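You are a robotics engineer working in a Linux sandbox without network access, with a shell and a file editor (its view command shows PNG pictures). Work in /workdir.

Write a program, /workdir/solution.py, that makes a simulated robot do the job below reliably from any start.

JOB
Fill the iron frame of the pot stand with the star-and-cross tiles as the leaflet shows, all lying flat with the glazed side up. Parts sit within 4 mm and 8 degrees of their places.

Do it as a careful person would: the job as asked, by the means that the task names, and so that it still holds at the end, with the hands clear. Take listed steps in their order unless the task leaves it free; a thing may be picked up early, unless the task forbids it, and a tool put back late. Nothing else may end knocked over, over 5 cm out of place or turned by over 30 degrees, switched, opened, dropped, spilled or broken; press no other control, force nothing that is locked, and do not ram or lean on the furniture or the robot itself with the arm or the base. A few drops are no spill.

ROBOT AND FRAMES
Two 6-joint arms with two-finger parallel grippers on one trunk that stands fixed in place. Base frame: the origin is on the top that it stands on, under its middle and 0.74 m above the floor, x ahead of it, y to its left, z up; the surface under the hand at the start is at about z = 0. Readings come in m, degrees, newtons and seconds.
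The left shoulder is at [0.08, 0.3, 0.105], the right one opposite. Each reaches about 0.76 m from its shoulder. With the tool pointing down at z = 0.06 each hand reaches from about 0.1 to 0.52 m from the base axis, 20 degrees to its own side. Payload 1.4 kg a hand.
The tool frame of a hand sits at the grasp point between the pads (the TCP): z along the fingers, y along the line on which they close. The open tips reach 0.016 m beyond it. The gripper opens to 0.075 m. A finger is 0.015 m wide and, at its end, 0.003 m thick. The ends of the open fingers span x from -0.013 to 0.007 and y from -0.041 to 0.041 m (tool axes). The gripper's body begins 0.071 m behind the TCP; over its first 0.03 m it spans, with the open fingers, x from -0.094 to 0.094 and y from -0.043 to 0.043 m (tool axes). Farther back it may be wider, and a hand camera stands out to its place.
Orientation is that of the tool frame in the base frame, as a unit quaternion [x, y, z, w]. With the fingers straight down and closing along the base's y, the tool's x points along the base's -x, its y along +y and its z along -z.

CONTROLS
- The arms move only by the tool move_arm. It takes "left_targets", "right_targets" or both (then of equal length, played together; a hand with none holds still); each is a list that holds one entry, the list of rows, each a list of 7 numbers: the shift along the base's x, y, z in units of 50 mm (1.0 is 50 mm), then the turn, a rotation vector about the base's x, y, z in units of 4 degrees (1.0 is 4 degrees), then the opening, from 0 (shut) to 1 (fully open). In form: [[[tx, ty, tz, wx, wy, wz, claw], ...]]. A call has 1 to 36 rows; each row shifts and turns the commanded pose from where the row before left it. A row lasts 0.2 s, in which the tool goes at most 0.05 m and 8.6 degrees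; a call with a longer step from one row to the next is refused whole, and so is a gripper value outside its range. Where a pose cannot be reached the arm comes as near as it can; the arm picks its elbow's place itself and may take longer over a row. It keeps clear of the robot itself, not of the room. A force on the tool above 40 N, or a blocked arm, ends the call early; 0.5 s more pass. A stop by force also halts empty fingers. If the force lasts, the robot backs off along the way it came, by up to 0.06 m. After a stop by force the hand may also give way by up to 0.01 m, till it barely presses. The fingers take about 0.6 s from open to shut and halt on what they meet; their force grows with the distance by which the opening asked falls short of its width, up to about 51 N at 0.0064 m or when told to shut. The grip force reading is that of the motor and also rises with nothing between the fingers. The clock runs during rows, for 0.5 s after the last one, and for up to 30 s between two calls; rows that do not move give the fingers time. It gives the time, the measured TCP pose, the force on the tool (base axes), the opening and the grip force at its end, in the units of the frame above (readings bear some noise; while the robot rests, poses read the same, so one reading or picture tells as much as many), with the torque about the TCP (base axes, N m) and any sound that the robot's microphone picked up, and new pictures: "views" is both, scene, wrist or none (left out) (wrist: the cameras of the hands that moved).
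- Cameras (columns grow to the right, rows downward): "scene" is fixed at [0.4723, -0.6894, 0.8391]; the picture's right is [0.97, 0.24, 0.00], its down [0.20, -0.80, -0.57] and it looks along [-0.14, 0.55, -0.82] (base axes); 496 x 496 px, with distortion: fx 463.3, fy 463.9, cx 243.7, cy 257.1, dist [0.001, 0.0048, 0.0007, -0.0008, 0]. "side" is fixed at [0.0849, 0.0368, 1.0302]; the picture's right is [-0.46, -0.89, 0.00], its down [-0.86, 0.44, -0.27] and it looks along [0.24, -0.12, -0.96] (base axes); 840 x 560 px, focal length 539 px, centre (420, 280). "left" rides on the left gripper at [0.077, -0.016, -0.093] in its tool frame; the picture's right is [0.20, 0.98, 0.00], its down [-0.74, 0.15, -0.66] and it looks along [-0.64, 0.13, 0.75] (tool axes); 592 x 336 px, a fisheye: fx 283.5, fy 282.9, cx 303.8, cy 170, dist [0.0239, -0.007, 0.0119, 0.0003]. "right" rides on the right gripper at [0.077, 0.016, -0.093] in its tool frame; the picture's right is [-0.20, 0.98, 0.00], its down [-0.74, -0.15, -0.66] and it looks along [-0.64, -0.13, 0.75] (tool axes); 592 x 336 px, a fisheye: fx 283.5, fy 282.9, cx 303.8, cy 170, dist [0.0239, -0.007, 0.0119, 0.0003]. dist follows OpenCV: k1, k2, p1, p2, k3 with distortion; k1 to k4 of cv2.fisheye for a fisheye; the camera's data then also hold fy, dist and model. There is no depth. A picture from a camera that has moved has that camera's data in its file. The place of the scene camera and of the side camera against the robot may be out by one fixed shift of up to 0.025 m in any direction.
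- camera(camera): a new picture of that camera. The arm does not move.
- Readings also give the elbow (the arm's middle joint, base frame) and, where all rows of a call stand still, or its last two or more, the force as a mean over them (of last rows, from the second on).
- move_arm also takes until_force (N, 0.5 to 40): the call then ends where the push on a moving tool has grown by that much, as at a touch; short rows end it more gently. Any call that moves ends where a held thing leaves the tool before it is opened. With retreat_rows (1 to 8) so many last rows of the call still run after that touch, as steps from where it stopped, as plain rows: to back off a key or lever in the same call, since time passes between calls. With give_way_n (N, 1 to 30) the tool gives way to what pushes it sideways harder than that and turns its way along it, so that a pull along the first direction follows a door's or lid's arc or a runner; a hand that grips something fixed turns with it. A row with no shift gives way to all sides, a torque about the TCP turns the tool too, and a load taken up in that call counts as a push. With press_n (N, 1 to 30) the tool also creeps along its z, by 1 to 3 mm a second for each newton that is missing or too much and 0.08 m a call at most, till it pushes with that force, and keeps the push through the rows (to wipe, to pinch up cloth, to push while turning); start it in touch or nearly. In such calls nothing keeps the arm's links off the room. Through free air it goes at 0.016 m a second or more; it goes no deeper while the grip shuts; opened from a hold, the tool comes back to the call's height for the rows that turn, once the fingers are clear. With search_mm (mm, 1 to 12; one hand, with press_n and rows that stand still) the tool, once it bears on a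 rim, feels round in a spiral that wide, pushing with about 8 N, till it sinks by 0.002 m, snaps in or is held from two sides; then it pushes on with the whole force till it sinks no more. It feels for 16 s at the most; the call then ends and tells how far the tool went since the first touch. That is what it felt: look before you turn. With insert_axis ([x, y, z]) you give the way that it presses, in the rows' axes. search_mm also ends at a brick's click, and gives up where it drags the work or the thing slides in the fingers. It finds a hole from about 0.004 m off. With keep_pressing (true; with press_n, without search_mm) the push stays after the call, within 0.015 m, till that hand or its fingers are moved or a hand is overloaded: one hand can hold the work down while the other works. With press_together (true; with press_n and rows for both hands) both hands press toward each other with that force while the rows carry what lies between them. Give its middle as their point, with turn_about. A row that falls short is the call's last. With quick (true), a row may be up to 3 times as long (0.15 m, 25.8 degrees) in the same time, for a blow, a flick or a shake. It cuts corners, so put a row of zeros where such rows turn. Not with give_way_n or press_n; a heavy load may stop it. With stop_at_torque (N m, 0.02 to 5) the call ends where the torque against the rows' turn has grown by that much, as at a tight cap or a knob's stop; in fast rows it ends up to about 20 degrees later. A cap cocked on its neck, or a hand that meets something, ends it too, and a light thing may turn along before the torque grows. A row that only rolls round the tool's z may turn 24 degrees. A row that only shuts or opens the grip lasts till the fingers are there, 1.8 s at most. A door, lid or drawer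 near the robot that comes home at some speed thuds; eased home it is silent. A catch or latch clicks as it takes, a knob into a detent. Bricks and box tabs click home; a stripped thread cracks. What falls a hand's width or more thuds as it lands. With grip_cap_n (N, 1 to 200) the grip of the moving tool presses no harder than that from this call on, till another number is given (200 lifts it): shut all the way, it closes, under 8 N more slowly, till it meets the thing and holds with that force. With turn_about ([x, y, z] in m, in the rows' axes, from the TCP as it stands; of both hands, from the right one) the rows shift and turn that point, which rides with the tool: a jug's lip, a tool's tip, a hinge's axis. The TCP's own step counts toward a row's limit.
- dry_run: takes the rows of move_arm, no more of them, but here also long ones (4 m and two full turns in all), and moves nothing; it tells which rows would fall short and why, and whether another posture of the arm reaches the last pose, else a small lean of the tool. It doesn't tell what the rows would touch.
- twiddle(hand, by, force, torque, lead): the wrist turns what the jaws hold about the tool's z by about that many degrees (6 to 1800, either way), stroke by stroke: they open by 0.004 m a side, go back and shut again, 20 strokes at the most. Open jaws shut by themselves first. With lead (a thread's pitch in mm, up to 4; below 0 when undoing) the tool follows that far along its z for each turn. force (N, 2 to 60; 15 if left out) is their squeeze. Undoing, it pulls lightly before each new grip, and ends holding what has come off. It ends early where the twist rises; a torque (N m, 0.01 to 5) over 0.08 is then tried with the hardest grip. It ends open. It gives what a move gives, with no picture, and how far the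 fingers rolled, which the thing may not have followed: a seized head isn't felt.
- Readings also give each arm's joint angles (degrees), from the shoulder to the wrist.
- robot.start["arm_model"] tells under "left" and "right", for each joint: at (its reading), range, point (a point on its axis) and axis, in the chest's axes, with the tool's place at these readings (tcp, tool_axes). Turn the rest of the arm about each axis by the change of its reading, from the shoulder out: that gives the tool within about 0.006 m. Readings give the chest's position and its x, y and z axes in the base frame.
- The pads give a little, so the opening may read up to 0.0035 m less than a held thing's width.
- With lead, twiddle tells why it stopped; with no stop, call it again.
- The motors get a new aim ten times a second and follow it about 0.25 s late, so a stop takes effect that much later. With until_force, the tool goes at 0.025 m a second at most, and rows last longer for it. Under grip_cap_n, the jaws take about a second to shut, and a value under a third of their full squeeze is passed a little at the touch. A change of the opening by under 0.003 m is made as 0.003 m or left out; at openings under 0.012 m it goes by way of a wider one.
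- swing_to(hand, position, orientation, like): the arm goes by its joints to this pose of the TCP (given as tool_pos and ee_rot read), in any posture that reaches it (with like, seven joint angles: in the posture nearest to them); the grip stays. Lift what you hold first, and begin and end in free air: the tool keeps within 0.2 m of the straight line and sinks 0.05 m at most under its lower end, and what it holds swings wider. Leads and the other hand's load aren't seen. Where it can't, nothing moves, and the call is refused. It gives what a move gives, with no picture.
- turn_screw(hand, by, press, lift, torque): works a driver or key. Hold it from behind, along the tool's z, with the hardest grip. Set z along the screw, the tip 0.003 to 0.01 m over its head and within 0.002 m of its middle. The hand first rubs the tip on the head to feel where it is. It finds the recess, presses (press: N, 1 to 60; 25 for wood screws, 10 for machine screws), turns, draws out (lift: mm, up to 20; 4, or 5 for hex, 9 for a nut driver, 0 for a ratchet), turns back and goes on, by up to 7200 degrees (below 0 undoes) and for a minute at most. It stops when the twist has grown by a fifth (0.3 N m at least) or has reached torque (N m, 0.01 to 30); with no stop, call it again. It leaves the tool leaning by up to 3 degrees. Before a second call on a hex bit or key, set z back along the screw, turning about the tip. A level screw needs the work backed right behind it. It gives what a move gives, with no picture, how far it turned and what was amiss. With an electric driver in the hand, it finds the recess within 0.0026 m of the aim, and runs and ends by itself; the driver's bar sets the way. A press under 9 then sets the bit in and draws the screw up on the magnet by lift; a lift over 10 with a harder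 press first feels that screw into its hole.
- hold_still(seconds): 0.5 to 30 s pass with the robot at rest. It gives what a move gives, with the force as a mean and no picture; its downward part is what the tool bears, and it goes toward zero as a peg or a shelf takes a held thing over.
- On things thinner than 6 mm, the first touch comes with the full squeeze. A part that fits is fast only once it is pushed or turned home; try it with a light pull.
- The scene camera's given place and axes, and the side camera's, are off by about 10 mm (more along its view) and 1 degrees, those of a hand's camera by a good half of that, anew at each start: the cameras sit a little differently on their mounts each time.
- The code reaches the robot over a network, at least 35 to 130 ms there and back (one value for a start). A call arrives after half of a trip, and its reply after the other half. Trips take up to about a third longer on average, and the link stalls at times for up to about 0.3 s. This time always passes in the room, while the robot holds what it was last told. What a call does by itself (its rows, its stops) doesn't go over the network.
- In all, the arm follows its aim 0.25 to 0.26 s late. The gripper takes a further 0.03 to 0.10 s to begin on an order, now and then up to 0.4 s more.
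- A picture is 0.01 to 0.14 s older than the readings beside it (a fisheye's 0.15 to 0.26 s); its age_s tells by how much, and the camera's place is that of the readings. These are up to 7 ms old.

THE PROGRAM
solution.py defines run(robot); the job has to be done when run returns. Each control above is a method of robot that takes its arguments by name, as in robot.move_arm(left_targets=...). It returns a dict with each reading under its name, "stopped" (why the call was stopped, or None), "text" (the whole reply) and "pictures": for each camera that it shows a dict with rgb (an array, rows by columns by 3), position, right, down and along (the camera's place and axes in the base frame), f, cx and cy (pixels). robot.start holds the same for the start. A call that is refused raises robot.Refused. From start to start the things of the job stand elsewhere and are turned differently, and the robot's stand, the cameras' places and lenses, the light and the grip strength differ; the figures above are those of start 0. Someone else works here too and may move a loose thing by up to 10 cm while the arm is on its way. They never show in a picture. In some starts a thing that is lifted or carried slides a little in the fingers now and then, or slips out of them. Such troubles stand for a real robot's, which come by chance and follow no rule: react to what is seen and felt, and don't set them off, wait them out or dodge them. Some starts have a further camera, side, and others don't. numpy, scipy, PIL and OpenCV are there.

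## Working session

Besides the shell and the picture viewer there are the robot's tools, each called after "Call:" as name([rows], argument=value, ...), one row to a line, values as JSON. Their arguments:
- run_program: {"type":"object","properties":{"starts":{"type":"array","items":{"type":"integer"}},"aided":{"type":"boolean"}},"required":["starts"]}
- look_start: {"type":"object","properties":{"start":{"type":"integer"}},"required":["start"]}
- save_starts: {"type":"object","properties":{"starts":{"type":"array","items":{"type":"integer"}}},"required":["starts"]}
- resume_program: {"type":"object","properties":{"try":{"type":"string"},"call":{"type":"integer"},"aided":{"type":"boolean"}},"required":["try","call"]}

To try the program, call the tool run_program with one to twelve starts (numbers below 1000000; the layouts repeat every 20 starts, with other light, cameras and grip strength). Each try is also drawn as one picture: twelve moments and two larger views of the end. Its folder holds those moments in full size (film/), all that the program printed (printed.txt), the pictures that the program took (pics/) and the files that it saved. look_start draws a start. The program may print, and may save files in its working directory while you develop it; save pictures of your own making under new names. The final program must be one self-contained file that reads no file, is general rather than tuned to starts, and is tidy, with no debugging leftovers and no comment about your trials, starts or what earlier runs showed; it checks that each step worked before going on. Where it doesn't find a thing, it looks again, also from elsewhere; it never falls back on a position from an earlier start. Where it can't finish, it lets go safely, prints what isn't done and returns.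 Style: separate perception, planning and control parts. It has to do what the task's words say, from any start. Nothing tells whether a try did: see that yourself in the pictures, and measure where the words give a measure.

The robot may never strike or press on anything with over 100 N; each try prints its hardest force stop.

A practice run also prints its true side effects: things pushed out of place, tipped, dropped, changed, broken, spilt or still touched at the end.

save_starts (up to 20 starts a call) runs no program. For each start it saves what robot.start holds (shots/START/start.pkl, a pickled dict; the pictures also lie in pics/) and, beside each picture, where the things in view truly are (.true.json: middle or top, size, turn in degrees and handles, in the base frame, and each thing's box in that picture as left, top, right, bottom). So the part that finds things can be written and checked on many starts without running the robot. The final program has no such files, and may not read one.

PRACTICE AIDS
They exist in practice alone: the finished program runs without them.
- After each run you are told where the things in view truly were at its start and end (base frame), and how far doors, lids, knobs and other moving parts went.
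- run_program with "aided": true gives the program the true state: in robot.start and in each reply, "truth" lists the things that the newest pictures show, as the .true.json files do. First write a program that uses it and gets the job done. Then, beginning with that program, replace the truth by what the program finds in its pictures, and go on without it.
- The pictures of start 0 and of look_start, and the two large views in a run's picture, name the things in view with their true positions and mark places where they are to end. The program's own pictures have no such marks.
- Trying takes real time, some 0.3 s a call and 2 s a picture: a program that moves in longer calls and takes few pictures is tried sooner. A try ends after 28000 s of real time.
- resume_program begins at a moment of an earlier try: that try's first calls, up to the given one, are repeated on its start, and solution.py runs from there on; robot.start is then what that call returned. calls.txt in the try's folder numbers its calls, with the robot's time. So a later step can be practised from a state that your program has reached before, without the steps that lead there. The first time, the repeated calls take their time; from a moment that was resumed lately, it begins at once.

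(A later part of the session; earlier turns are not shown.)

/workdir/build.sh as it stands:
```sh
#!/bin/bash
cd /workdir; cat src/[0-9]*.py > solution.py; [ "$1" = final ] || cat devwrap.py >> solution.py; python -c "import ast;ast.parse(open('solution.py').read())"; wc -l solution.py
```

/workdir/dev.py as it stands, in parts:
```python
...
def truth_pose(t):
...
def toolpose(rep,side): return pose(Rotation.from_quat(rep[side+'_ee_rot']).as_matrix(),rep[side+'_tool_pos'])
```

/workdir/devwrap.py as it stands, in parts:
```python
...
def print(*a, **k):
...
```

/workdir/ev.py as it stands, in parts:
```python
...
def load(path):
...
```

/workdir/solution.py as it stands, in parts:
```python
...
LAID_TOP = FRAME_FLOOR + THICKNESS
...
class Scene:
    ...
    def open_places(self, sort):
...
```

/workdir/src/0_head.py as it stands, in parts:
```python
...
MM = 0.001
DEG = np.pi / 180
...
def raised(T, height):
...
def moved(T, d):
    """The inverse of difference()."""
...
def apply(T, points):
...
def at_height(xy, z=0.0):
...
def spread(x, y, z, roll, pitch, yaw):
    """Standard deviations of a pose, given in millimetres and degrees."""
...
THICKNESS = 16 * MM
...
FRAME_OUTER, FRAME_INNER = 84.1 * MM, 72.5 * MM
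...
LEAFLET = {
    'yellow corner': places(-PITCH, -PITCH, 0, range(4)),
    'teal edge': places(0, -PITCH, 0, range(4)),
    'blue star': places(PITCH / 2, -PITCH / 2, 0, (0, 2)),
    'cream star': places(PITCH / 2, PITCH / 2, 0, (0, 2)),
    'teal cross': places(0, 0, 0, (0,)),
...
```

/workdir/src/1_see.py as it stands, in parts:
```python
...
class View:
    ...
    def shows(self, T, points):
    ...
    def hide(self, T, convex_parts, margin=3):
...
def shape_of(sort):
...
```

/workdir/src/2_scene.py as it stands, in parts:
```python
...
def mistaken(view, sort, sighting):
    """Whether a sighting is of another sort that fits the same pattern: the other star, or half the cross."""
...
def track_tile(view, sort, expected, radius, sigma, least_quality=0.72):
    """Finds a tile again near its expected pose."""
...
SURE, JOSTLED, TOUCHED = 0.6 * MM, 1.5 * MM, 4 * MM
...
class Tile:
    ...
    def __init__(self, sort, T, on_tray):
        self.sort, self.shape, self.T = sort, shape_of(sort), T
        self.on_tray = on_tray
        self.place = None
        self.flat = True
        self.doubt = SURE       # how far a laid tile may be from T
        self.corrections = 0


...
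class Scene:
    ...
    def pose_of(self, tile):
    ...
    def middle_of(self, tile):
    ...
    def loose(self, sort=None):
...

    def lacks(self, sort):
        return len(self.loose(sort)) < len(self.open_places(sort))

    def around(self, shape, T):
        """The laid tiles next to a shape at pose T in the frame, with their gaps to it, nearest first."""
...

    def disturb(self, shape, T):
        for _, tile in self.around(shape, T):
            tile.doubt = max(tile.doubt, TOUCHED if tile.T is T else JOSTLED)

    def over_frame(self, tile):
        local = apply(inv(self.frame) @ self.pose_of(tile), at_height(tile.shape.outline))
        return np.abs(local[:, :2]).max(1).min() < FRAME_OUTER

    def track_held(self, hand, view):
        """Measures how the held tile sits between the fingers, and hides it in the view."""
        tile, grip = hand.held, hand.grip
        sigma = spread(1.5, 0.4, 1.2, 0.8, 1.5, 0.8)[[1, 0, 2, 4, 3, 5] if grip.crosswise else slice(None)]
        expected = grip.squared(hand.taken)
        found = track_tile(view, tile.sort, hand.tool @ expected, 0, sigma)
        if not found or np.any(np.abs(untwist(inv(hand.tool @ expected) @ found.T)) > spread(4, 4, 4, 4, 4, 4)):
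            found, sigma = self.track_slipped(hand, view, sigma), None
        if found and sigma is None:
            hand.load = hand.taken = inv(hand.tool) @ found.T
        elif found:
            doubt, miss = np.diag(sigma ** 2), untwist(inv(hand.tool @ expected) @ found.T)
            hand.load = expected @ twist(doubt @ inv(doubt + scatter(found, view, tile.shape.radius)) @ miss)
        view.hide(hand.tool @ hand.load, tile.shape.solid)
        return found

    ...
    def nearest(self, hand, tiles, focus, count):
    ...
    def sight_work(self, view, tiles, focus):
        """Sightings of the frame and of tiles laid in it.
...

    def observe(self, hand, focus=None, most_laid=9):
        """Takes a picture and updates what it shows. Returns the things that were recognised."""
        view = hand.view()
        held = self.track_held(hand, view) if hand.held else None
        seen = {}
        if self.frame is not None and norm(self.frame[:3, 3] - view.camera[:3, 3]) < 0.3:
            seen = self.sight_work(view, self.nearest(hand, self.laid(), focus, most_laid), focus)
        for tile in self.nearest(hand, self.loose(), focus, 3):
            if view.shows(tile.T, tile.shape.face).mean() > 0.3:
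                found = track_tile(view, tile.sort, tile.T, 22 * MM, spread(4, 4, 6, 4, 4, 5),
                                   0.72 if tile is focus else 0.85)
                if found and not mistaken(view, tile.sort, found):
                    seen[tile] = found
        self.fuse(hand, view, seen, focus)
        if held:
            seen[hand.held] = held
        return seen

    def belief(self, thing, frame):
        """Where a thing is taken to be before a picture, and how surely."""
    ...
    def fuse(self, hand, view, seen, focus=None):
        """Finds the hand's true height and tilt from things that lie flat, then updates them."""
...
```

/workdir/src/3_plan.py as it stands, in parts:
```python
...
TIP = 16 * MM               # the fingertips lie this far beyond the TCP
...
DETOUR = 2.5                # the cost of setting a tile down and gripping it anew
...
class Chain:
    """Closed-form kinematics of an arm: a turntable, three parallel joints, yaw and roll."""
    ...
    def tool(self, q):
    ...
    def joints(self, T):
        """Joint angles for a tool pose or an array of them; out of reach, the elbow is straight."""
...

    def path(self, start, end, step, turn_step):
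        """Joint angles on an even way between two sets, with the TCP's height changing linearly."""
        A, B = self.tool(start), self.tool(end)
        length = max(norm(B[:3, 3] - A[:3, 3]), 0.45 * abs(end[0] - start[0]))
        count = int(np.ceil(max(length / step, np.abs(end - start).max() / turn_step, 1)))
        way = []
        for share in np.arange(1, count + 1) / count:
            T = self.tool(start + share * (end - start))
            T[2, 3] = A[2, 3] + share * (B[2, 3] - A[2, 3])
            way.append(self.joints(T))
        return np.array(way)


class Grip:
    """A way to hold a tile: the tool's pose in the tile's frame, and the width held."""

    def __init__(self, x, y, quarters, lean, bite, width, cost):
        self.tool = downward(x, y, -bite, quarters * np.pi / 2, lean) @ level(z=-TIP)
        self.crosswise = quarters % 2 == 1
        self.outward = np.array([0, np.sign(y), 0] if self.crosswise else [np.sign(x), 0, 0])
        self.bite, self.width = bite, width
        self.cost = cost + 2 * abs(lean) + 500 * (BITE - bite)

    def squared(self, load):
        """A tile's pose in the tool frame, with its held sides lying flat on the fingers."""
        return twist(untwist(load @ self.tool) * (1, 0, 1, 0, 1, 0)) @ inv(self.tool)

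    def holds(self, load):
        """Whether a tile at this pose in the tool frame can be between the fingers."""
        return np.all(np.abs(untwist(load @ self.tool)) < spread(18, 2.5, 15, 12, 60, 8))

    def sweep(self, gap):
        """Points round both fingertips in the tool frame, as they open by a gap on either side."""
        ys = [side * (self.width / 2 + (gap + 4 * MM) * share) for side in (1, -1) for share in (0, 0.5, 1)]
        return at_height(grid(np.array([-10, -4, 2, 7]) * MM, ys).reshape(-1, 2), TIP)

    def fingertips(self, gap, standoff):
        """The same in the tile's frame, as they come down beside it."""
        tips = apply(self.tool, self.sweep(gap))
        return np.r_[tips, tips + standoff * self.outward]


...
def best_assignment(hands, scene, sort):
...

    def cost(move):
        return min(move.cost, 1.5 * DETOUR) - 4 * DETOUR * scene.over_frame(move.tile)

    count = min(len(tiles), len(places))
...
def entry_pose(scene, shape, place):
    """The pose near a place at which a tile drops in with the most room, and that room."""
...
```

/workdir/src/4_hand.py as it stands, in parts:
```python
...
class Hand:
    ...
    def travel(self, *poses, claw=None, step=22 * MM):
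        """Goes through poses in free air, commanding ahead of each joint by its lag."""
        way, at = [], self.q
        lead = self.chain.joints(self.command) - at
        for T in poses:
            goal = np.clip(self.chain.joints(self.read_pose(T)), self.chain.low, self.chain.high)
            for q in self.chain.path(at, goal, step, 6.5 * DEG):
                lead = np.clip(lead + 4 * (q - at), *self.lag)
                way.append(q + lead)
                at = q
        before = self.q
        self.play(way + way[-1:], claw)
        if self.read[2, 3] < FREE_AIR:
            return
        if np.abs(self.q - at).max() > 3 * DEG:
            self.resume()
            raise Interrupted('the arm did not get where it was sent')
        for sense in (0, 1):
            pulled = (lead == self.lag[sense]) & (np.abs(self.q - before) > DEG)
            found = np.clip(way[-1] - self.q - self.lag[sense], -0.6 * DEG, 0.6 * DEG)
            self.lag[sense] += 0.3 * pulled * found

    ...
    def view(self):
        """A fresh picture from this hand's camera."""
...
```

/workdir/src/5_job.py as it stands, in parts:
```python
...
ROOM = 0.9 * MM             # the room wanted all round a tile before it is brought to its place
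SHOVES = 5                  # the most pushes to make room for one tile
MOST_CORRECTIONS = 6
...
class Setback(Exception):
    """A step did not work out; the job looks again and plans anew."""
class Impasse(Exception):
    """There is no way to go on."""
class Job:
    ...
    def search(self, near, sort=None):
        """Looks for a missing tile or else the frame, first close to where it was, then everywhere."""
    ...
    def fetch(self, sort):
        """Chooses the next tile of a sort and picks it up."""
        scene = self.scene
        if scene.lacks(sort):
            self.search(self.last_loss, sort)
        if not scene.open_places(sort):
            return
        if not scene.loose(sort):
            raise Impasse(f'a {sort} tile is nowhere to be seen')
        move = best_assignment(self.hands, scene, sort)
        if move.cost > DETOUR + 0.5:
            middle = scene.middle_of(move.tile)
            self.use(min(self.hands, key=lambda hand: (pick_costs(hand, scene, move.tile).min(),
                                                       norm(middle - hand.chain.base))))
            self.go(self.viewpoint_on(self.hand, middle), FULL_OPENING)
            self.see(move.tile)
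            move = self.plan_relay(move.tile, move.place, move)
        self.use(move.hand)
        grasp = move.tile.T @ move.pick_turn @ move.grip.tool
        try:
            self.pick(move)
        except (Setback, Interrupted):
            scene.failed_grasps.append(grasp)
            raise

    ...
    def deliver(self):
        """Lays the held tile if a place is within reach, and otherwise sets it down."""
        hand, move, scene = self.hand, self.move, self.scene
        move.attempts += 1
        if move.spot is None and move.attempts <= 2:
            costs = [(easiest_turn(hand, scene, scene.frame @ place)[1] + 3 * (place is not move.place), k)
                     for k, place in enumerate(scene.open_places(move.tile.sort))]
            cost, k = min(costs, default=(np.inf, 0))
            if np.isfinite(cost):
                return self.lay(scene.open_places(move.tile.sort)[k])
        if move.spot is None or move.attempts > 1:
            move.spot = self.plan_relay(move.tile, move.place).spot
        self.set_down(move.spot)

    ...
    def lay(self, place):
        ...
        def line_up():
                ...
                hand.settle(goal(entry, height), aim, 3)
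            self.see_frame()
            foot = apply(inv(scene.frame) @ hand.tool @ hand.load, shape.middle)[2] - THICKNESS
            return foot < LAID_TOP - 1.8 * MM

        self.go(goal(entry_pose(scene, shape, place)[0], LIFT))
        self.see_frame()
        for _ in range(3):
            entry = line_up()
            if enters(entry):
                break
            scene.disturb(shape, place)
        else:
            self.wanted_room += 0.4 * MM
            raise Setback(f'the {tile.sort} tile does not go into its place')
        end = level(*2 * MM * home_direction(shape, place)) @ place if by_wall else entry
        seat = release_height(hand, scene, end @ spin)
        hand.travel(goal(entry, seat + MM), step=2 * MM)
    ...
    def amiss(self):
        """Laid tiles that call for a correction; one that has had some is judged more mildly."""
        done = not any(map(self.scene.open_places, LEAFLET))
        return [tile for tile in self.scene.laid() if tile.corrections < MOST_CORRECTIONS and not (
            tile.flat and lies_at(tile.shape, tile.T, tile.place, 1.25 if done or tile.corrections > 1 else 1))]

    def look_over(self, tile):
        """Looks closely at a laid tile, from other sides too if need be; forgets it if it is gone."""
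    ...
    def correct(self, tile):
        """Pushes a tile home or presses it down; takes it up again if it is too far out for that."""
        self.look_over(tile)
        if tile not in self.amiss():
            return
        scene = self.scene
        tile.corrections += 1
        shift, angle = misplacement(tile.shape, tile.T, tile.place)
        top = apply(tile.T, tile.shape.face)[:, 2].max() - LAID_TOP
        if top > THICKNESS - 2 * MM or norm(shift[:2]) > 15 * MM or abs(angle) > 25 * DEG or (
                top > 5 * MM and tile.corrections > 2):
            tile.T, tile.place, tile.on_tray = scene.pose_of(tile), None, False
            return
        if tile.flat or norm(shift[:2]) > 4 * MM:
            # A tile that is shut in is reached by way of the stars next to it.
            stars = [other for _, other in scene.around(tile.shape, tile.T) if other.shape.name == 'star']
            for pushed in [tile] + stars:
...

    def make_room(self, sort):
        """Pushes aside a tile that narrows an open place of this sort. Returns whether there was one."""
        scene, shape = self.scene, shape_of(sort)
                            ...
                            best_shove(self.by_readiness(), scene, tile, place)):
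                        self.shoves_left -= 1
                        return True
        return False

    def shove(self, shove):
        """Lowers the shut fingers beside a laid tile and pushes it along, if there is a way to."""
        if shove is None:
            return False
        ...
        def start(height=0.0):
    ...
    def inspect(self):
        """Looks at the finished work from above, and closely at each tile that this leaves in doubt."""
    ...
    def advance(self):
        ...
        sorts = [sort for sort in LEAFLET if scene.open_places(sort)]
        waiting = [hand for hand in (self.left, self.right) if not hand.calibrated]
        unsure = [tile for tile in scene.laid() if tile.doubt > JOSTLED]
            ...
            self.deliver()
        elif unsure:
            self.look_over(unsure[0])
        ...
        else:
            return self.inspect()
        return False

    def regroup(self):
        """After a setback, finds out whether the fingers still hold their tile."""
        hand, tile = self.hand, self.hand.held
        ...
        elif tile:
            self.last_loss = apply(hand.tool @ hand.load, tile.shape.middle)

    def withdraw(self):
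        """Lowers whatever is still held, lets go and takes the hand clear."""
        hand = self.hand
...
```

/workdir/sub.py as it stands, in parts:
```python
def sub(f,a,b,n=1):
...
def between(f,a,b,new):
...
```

```bash
cd /workdir && cat > t38.py <<'E'
from ev import *
st,log,ev=load('runs/'+sys.argv[1]); side=sys.argv[2]; n=int(sys.argv[3])
ch=Chain(st['arm_model'][side],np.array(st['chest position'])); cmd=toolpose(st,side)
for i,(kw,r) in enumerate(log):
    if side+'_targets' in kw:
        for row in kw[side+'_targets'][0]:
            cmd=moved(cmd,np.r_[np.array(row[:3])*.05,np.array(row[3:6])*4*DEG])
            if i+1==n: print(np.degrees(ch.joints(cmd)).round(1),(cmd[:3,3]*1e3).round(1))
    elif kw.get('hand')==side: cmd=toolpose(log[i-1][1],side)
    if i+1==n: print(log[i-1][1]['time']); print(r['text'][:2500]); break
E
python t38.py 011_start13 right 404; ls runs/011_start13 runs/011_start13/film; sed -n 400,410p runs/011_start13/calls.txt | cut -c1-200
```

```text
[ 28.9  47.6  41.3  85.6 -16.3 105.1] [455.5  17.9  67.9]
[ 29.1  46.9  42.3  85.4 -15.3  98.8] [449.4  14.5  68. ]
[ 29.2  46.1  43.2  85.2 -14.3  92.4] [443.1  10.4  68.1]
[ 29.4  45.3  44.1  85.2 -13.3  86.1] [436.7   5.5  68.1]
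[ 29.6  44.6  45.   85.3 -12.3  79.7] [430.4  -0.1  68.1]
[ 29.8  43.8  45.9  85.4 -11.3  73.3] [424.2  -6.2  68.2]
[ 30.   43.   46.8  85.6 -10.3  67. ] [418.5 -12.8  68.2]
[30.2 42.2 47.7 85.7 -9.4 60.6] [413.2 -19.7  68.3]
[30.3 41.4 48.6 85.7 -8.4 54.2] [408.6 -26.9  68.4]
[30.5 40.6 49.5 85.7 -7.4 47.9] [404.8 -34.3  68.5]
[30.7 39.8 50.5 85.5 -6.4 41.5] [401.8 -41.6  68.6]
[30.9 39.  51.5 85.2 -5.4 35.1] [399.9 -48.9  68.6]
[31.1 38.2 52.5 84.7 -4.4 28.8] [399.  -56.   68.6]
[31.3 37.4 53.6 84.5 -3.4 22.4] [397.5 -63.8  68.7]
[31.5 36.6 54.7 84.3 -2.4 16. ] [396.3 -71.7  68.8]
[31.6 35.8 55.9 84.1 -1.4  9.7] [395.6 -79.5  68.9]
[31.8 35.  57.1 83.8 -0.5  3.3] [395.5 -87.2  69.1]
[32.  34.3 58.3 83.5  0.5 -3. ] [395.8 -94.6  69.2]
[32.2 33.5 59.6 83.1  1.5 -9.4] [ 396.6 -101.7   69.4]
[ 32.4  32.7  60.9  82.7   2.5 -15.8] [ 397.7 -108.5   69.6]
[ 32.6  31.9  62.3  82.3   3.5 -22.1] [ 399.3 -114.9   69.7]
[ 32.7  31.2  63.6  81.8   4.5 -28.5] [ 401.1 -120.9   69.9]
[ 32.9  30.4  65.   81.3   5.5 -34.9] [ 403.2 -126.3   70.1]
[ 33.1  29.6  66.4  80.8   6.5 -41.2] [ 405.5 -131.3   70.3]
[ 33.3  28.9  67.9  80.2   7.4 -47.6] [ 408.  -135.7   70.5]
[ 33.5  28.2  69.3  79.6   8.4 -54. ] [ 410.5 -139.5   70.6]
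[ 33.7  27.4  70.7  79.1   9.4 -60.3] [ 413.  -142.8   70.8]
[ 33.9  26.7  72.2  78.5  10.4 -66.7] [ 415.4 -145.5   71. ]
[ 34.   26.   73.6  77.9  11.4 -73.1] [ 417.8 -147.7   71.1]
[ 34.2  25.3  75.   77.4  12.4 -79.4] [ 420.  -149.3   71.3]
[ 34.4  24.6  76.4  76.8  13.4 -85.8] [ 421.9 -150.4   71.5]
[ 34.6  23.9  77.8  76.3  14.4 -92.1] [ 423.5 -151.1   71.6]
[ 34.8  23.2  79.1  75.8  15.4 -98.5] [ 424.8 -151.3   71.7]
[ 34.8  23.2  79.1  75.8  15.4 -98.5] [ 424.8 -151.3   71.7]
635.4
time: 643.1
left_tool_pos: [0.299, 0.4387, 0.1252]
left_ee_rot: [-0.258, 0.966, -0.005, -0.013]
left_ft_force: [2.0, 0.8, 0.8]
left_ft_torque: [0.06, 0.01, 0.07]
left_gripper_width: 0.0749
left_grip_force: 0.0
left_joint angles: [-30.1, 12.0, 0.0, 91.5, 78.1, 89.9, -0.2]
left_elbow: [0.1249, 0.338, 0.363]
right_tool_pos: [0.3734, -0.1044, 0.0594]
right_ee_rot: [0.92, -0.391, -0.014, 0.004]
right_ft_force: [-8.8, 11.6, 7.8]
right_ft_torque: [0.29, 0.23, -0.21]
right_gripper_width: 0.049
right_grip_force: 56.4
right_joint angles: [38.2, 22.4, 0.0, 92.5, 66.3, 88.8, -95.7]
right_elbow: [0.155, -0.2248, 0.3489]
right joints allow a turn about the tool's z of: [220.0, -10.0]
chest position: [0.0001, 0.0001, 0.1051]
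chest axes: [[1.0, 0.0, 0.0001], [0.0, 1.0, 0.0], [-0.0001, 0.0, 1.0]]
runs/011_start13:
calls.txt
film
film.png
log.pkl
pics
printed.txt
solution.py

runs/011_start13/film:
00_0s.png
01_74s.png
02_131s.png
03_228s.png
04_357s.png
05_543s.png
06_784s.png
07_969s.png
08_1203s.png
09_1569s.png
10_1931s.png
11_2309s.png
400 630.8 s move_arm
401 632.9 s move_arm
402 634.6 s move_arm
403 635.4 s move_arm
404 643.1 s move_arm
405 644.0 s swing_to
406 645.2 s move_arm
407 646.6 s move_arm
408 647.5 s move_arm
409 651.3 s move_arm
410 652.4 s move_arm
```

```bash
cd /workdir && cat > t39.py <<'E'
from ev import *
import glob
# lowest point of the held tile along commanded paths, against the ends
for run in sorted(glob.glob('runs/'+sys.argv[1]+'*')):
    st,log,ev=load(run); cmd={s:toolpose(st,s) for s in('left','right')}; obs=[e for e in ev if e[2]=='obs']; out=[]
    for i,(kw,r) in enumerate(log):
        for side in cmd:
            if side+'_targets' in kw:
                o=[e for e in obs if e[0]<=i]; o=o[-1][3] if o else None; lows=[]
                for row in kw[side+'_targets'][0]:
                    cmd[side]=moved(cmd[side],np.r_[np.array(row[:3])*.05,np.array(row[3:6])*4*DEG])
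                    if o and o['load'] is not None and o['side']==side:
                        sh=shape_of(o['held']); lows.append(apply(cmd[side]@o['load'],at_height(sh.outline,-THICKNESS))[:,2].min()*1e3)
                if len(lows)>8 and min(lows)<min(lows[0],lows[-1])-4: out.append('%d: %.0f>%.0f>%.0f'%(i+1,lows[0],min(lows),lows[-1]))
            elif kw.get('hand')==side: cmd[side]=toolpose(log[i-1][1],side)
    print(run,out)
E
python t39.py 011; python t39.py 010
```

```text
runs/011_start12 ['253: 40>25>33']
runs/011_start13 ['265: 42>28>33', '404: 43>25>46', '1022: 37>28>33']
runs/011_start15 ['837: 34>30>35']
runs/011_start16 ['151: 35>30>36', '405: 42>31>37']
runs/011_start17 []
runs/010_start0 ['76: 35>30>37']
runs/010_start10 ['309: 36>25>30', '676: 44>37>42']
runs/010_start9 ['38: 40>30>36']
```

```bash
cd /workdir && cp -r src src_bak4 && cat sub.py && cat > ed.py <<'E'
from sub import *
between('3','    def path(self','class Grip:','''    def path(self, start, end, step, turn_step, underside):
        """Joint angles on an even way between two sets.

        The lowest of the points `underside`, which ride with the tool, does not dip; on a long way it arches.
        """
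        def foot(T):
            return apply(T, underside)[:, 2].min()

        A, B = self.tool(start), self.tool(end)
        length = max(norm(B[:3, 3] - A[:3, 3]), 0.45 * abs(end[0] - start[0]))
        count = int(np.ceil(max(length / step, np.abs(end - start).max() / turn_step, 1)))
        sweep = norm(B[:2, 3] - A[:2, 3]) + 40 * MM * abs(end[5] - start[5])
        arch = np.clip(0.2 * (sweep - 45 * MM), 0, 10 * MM)
        way = []
        for share in np.arange(1, count + 1) / count:
            T = self.tool(start + share * (end - start))
            height = foot(A) + share * (foot(B) - foot(A)) + arch * np.sin(np.pi * share)
            way.append(self.joints(raised(T, height - foot(T))))
        return np.array(way)


''')
sub('4','''        lead = self.chain.joints(self.command) - at
        for T in poses:''','''        lead = self.chain.joints(self.command) - at
        underside = np.array([[0, side * self.opening / 2, TIP] for side in (1, -1)])
        if self.held:
            underside = apply(self.load, at_height(self.held.shape.outline, -THICKNESS))
        for T in poses:''')
sub('4','self.chain.path(at, goal, step, 6.5 * DEG)','self.chain.path(at, goal, step, 6.5 * DEG, underside)')
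E
python ed.py && grep -n "def path" -A24 src/3_plan.py | head -30; cat > t40.py <<'E'
from ev import *
import glob
# room at entry, for each lay
for run in sorted(glob.glob('runs/01[01]*')):
    st,log,ev=load(run); out=[]; last=None
    for e in ev:
        if e[2]=='obs' and e[3]['caller']=='see_frame' and e[3]['held']: last=(e[3]['held'],e[3]['room'])
        if e[2]=='call' and e[3] in('let_go','regroup') and last: out.append('%s%s %.1f'%('!' if e[3]=='regroup' else '',last[0].split()[1][:2],last[1]*1e3)); last=None
    print(run,out)
E
python t40.py
```

```text
def sub(f,a,b,n=1):
    import glob; f=glob.glob('/workdir/src/%s*.py'%f)[0]
    s=open(f).read(); assert a in s,(f,a); open(f,'w').write(s.replace(a,b) if n==0 else s.replace(a,b,n))
def between(f,a,b,new):
    import glob; f=glob.glob('/workdir/src/%s*.py'%f)[0]
    s=open(f).read(); i=s.index(a); j=s.index(b,i); open(f,'w').write(s[:i]+new+s[j:])
60:    def path(self, start, end, step, turn_step, underside):
61-        """Joint angles on an even way between two sets.
62-
63-        The lowest of the points `underside`, which ride with the tool, does not dip; on a long way it arches.
64-        """
65-        def foot(T):
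66-            return apply(T, underside)[:, 2].min()
67-
68-        A, B = self.tool(start), self.tool(end)
69-        length = max(norm(B[:3, 3] - A[:3, 3]), 0.45 * abs(end[0] - start[0]))
70-        count = int(np.ceil(max(length / step, np.abs(end - start).max() / turn_step, 1)))
71-        sweep = norm(B[:2, 3] - A[:2, 3]) + 40 * MM * abs(end[5] - start[5])
72-        arch = np.clip(0.2 * (sweep - 45 * MM), 0, 10 * MM)
73-        way = []
74-        for share in np.arange(1, count + 1) / count:
75-            T = self.tool(start + share * (end - start))
76-            height = foot(A) + share * (foot(B) - foot(A)) + arch * np.sin(np.pi * share)
77-            way.append(self.joints(raised(T, height - foot(T))))
78-        return np.array(way)
79-
80-
81-class Grip:
82-    """A way to hold a tile: the tool's pose in the tile's frame, and the width held."""
83-
84-    def __init__(self, x, y, quarters, lean, bite, width, cost):
runs/010_start0 ['co 4.0', 'co 4.0', 'co 4.0', 'co 4.0', 'co 4.0', 'co 4.0']
runs/010_start10 ['co 4.0', 'co 4.0', 'co 4.0', 'co 4.0', 'ed 3.6', 'ed 3.6', 'ed 4.0', 'ed 3.6', 'st 1.2', 'st 1.6', 'st 0.6', 'st 1.1', 'cr 1.1']
runs/010_start9 ['co 4.0', 'co 4.0', 'co 4.0', 'co 4.0', 'co 4.0', 'ed 4.0', 'ed 3.6', 'ed 3.9', 'ed 4.0', 'st 1.1', 'st 1.0', 'st 0.6', '!st 1.4', '!st 1.4']
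runs/011_start12 ['co 4.0', 'co 4.0', 'co 4.0', 'co 4.0', 'ed 3.6', 'ed 3.6', 'ed 3.6', 'ed 3.6', 'st 1.9', 'st 1.1', 'st 0.9', 'st 1.1', 'cr 1.2']
runs/011_start13 ['co 4.0', 'co 4.0', 'co 4.0', 'co 4.0', 'ed 3.9', 'ed 4.0', 'ed 3.6', 'ed 3.6', 'st 0.8', '!st -2.8', '!st -2.6', '!st -2.6', '!st -2.5', '!st -2.5', '!st -2.8', '!st -2.8', '!st -2.5', '!st -2.5']
runs/011_start15 ['co 4.0', 'co 4.0', 'co 4.0', 'co 4.0', 'ed 3.6', 'ed 3.6', 'ed 4.0', 'ed 3.5', 'st 1.4', 'st 1.3', 'st 1.1', 'st 1.1', 'cr 1.1']
runs/011_start16 ['co 4.0', 'co 4.0', 'co 4.0', 'co 4.0', 'ed 3.6', 'ed 4.0', 'ed 3.6', 'ed 3.6', 'st 0.9', 'st 1.4', 'st 0.9', 'st 0.9', 'cr 1.2']
runs/011_start17 ['co 4.0', 'co 4.0', 'co 4.0', 'co 4.0', 'ed 3.5', 'ed 3.6', 'ed 3.6', 'ed 3.5', 'st 0.9', 'st 1.1', 'st 1.0', 'st 1.1', 'cr 1.8']
```

```bash
cd /workdir && cat > ed.py <<'E'
from sub import *
# scene
sub('2','''        self.doubt = SURE       # how far a laid tile may be from T
''','''        self.doubt = SURE       # how far a laid tile may be from T
        self.misses = 0         # pictures in a row that should have shown it, and did not
''')
sub('2','''    def lacks(self, sort):''','''    def due(self):
        """The sort whose turn it is by the leaflet; None once all places are taken."""
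        return next(filter(self.open_places, LEAFLET), None)

    def lacks(self, sort):''')
between('2','    def over_frame(self, tile):','    def track_held','''    def strays(self):
        """Loose tiles that lie in or on the frame, the highest first."""
        def inset(tile):
            return FRAME_INNER - np.abs(apply(inv(self.frame) @ tile.T, tile.shape.border)[:, :2]).max(1).min()

        return sorted((tile for tile in self.loose() if inset(tile) > 0), key=lambda tile: -self.middle_of(tile)[2])

''')
between('2','''        seen = {}
        if self.frame is not None and norm(self.frame''','''        self.fuse(hand, view, seen, focus)
        if held''','''        seen = {}
        for tile in self.nearest(hand, self.loose(), focus, 3):
            if view.shows(tile.T, tile.shape.face).mean() > 0.3:
                found = track_tile(view, tile.sort, tile.T, 22 * MM, spread(4, 4, 6, 4, 4, 5),
                                   0.72 if tile is focus else 0.85)
                if found and not mistaken(view, tile.sort, found):
                    seen[tile] = found
        if self.frame is not None and norm(self.frame[:3, 3] - view.camera[:3, 3]) < 0.3:
            for tile in self.strays():
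                view.hide(seen[tile].T if tile in seen else tile.T, tile.shape.solid)
            laid = self.nearest(hand, self.laid(), focus, most_laid)
            seen.update(self.sight_work(view, laid, focus))
            if 'frame' in seen:
                self.count_misses(view, laid, seen)
''')
sub('2','''    def observe(self, hand''','''    def count_misses(self, view, tiles, seen):
        """A laid tile that keeps failing to show where it should is no longer trusted to be there."""
        for tile in tiles:
            if tile in seen:
                tile.misses = 0
            elif view.shows(seen['frame'].T @ tile.T, tile.shape.face).mean() > 0.85:
                tile.misses += 1
                tile.doubt = TOUCHED if tile.misses > 3 else tile.doubt

    def observe(self, hand''')
sub('3','''    def cost(move):
        return min(move.cost, 1.5 * DETOUR) - 4 * DETOUR * scene.over_frame(move.tile)
''','''    strays = scene.strays()

    def cost(move):
        return min(move.cost, 1.5 * DETOUR) - 4 * DETOUR * (move.tile in strays[:1])
''')
# job
sub('5','''SHOVES = 5 ''','''NO_ROOM = -0.8 * MM         # with less than this it is not even tried
SHOVES = 5 ''')
between('5','''        scene = self.scene
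        if scene.lacks(sort):
            self.search(self.last_loss, sort)''','''        move = best_assignment''','''        scene = self.scene
''')
sub('5','''        if move.spot is None and move.attempts <= 2:
''','''        if move.spot is None and move.attempts <= 2 and move.tile.sort == scene.due() and not scene.strays():
''')
sub('5','''            entry = line_up()
''','''            if entry_pose(scene, shape, place)[1] < NO_ROOM:
                self.move.attempts += 1
                scene.disturb(shape, place, TOUCHED)
                raise Setback(f'there is no room for the {tile.sort} tile')
            entry = line_up()
''')
sub('2','''    def disturb(self, shape, T):
        for _, tile in self.around(shape, T):
            tile.doubt = max(tile.doubt, TOUCHED if tile.T is T else JOSTLED)''','''    def disturb(self, shape, T, doubt=JOSTLED):
        for _, tile in self.around(shape, T):
            tile.doubt = max(tile.doubt, TOUCHED if tile.T is T else doubt)''')
sub('5','''            tile.T, tile.place, tile.on_tray = scene.pose_of(tile), None, False
            return
''','''            return scene.release(tile)
''')
sub('2','''    def strays(self):''','''    def release(self, tile):
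        """Counts a laid tile as loose again, so that it is taken up."""
        tile.T, tile.place, tile.on_tray = self.pose_of(tile), None, False

    def strays(self):''')
sub('5','''                        self.shoves_left -= 1
                        return True
        return False
''','''                        self.shoves_left -= 1
                        return True
            if entry_pose(scene, shape, place)[1] < NO_ROOM:
                scene.release(scene.around(shape, place)[0][1])
                return True
        return False
''')
sub('5','''Pushes aside a tile that narrows an open place of this sort. Returns whether there was one.''','''Pushes aside or gives up a tile that narrows an open place. Returns whether there was one.''')
between('5','''        scene = self.scene
        sorts = [sort for sort in LEAFLET''','''        waiting =''','''        scene, sort = self.scene, self.scene.due()
''')
between('5','''        elif unsure:''','''        else:
            return self.inspect()''','''        elif sort and scene.lacks(sort):
            if not self.search(self.last_loss, sort):
                raise Impasse(f'a {sort} tile is nowhere to be seen')
        elif scene.strays():
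            self.fetch(scene.strays()[0].sort)
        elif unsure:
            self.look_over(unsure[0])
        elif self.amiss():
            self.correct(self.amiss()[0])
        elif sort:
            if not self.make_room(sort):
                self.fetch(sort)
''')
sub('5','''            self.last_loss = apply(hand.tool @ hand.load, tile.shape.middle)
''','''            self.last_loss = apply(hand.tool @ hand.load, tile.shape.middle)
        for tile in self.scene.laid():
            tile.doubt = max(tile.doubt, JOSTLED)
''')
sub('5','''finds out whether the fingers still hold their tile."""''','''finds out whether the fingers still hold their tile, and doubts the laid ones."""''')
sub('5','done = not any(map(self.scene.open_places, LEAFLET))','done = not self.scene.due()')
E
python ed.py && ./build.sh && grep -n "over_frame" src/*.py *.py | grep -v "^solution\|^ed.py" | head; sed -n '/def advance/,/def withdraw/p' src/5_job.py
```

```text
2179 solution.py
    def advance(self):
        """Takes the next step. Returns whether the job is done."""
        scene, sort = self.scene, self.scene.due()
        waiting = [hand for hand in (self.left, self.right) if not hand.calibrated]
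        unsure = [tile for tile in scene.laid() if tile.doubt > JOSTLED]
        if waiting:
            self.survey(waiting[0])
        elif scene.frame is None or self.frame_lost:
            if not self.search(self.last_loss if scene.frame is None else scene.frame[:3, 3]):
                raise Impasse('the frame is nowhere to be seen')
            self.frame_lost = False
        elif self.hand.held:
            self.deliver()
        elif sort and scene.lacks(sort):
            if not self.search(self.last_loss, sort):
                raise Impasse(f'a {sort} tile is nowhere to be seen')
        elif scene.strays():
            self.fetch(scene.strays()[0].sort)
        elif unsure:
            self.look_over(unsure[0])
        elif self.amiss():
            self.correct(self.amiss()[0])
        elif sort:
            if not self.make_room(sort):
                self.fetch(sort)
        else:
            return self.inspect()
        return False

    def regroup(self):
        """After a setback, finds out whether the fingers still hold their tile, and doubts the laid ones."""
        hand, tile = self.hand, self.hand.held
        hand.held = None
        with suppress(Interrupted):
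            hand.wait(3)
        if tile and hand.opening >= EMPTY:
            hand.held = tile
        elif tile:
            self.last_loss = apply(hand.tool @ hand.load, tile.shape.middle)
        for tile in self.scene.laid():
            tile.doubt = max(tile.doubt, JOSTLED)

    def withdraw(self):
```

```bash
cd /workdir && cat > ed.py <<'E'
from sub import *
sub('2','''        return sorted((tile for tile in self.loose() if inset(tile) > 0), key=lambda tile: -self.middle_of(tile)[2])''',
'''        strays = [tile for tile in self.loose() if self.open_places(tile.sort) and inset(tile) > 0]
        return sorted(strays, key=lambda tile: -self.middle_of(tile)[2])''')
sub('3','''    strays = scene.strays()

    def cost(move):
        return min(move.cost, 1.5 * DETOUR) - 4 * DETOUR * (move.tile in strays[:1])
''','''    in_the_way = scene.strays()[:1] + [tile for tile in tiles if scene.middle_of(tile)[2] > LAID_TOP + 8 * MM]

    def cost(move):
        return min(move.cost, 1.5 * DETOUR) - 4 * DETOUR * (move.tile in in_the_way)
''')
E
python ed.py && ./build.sh && python -m pyflakes solution.py 2>/dev/null | head
```

```text
2180 solution.py
```

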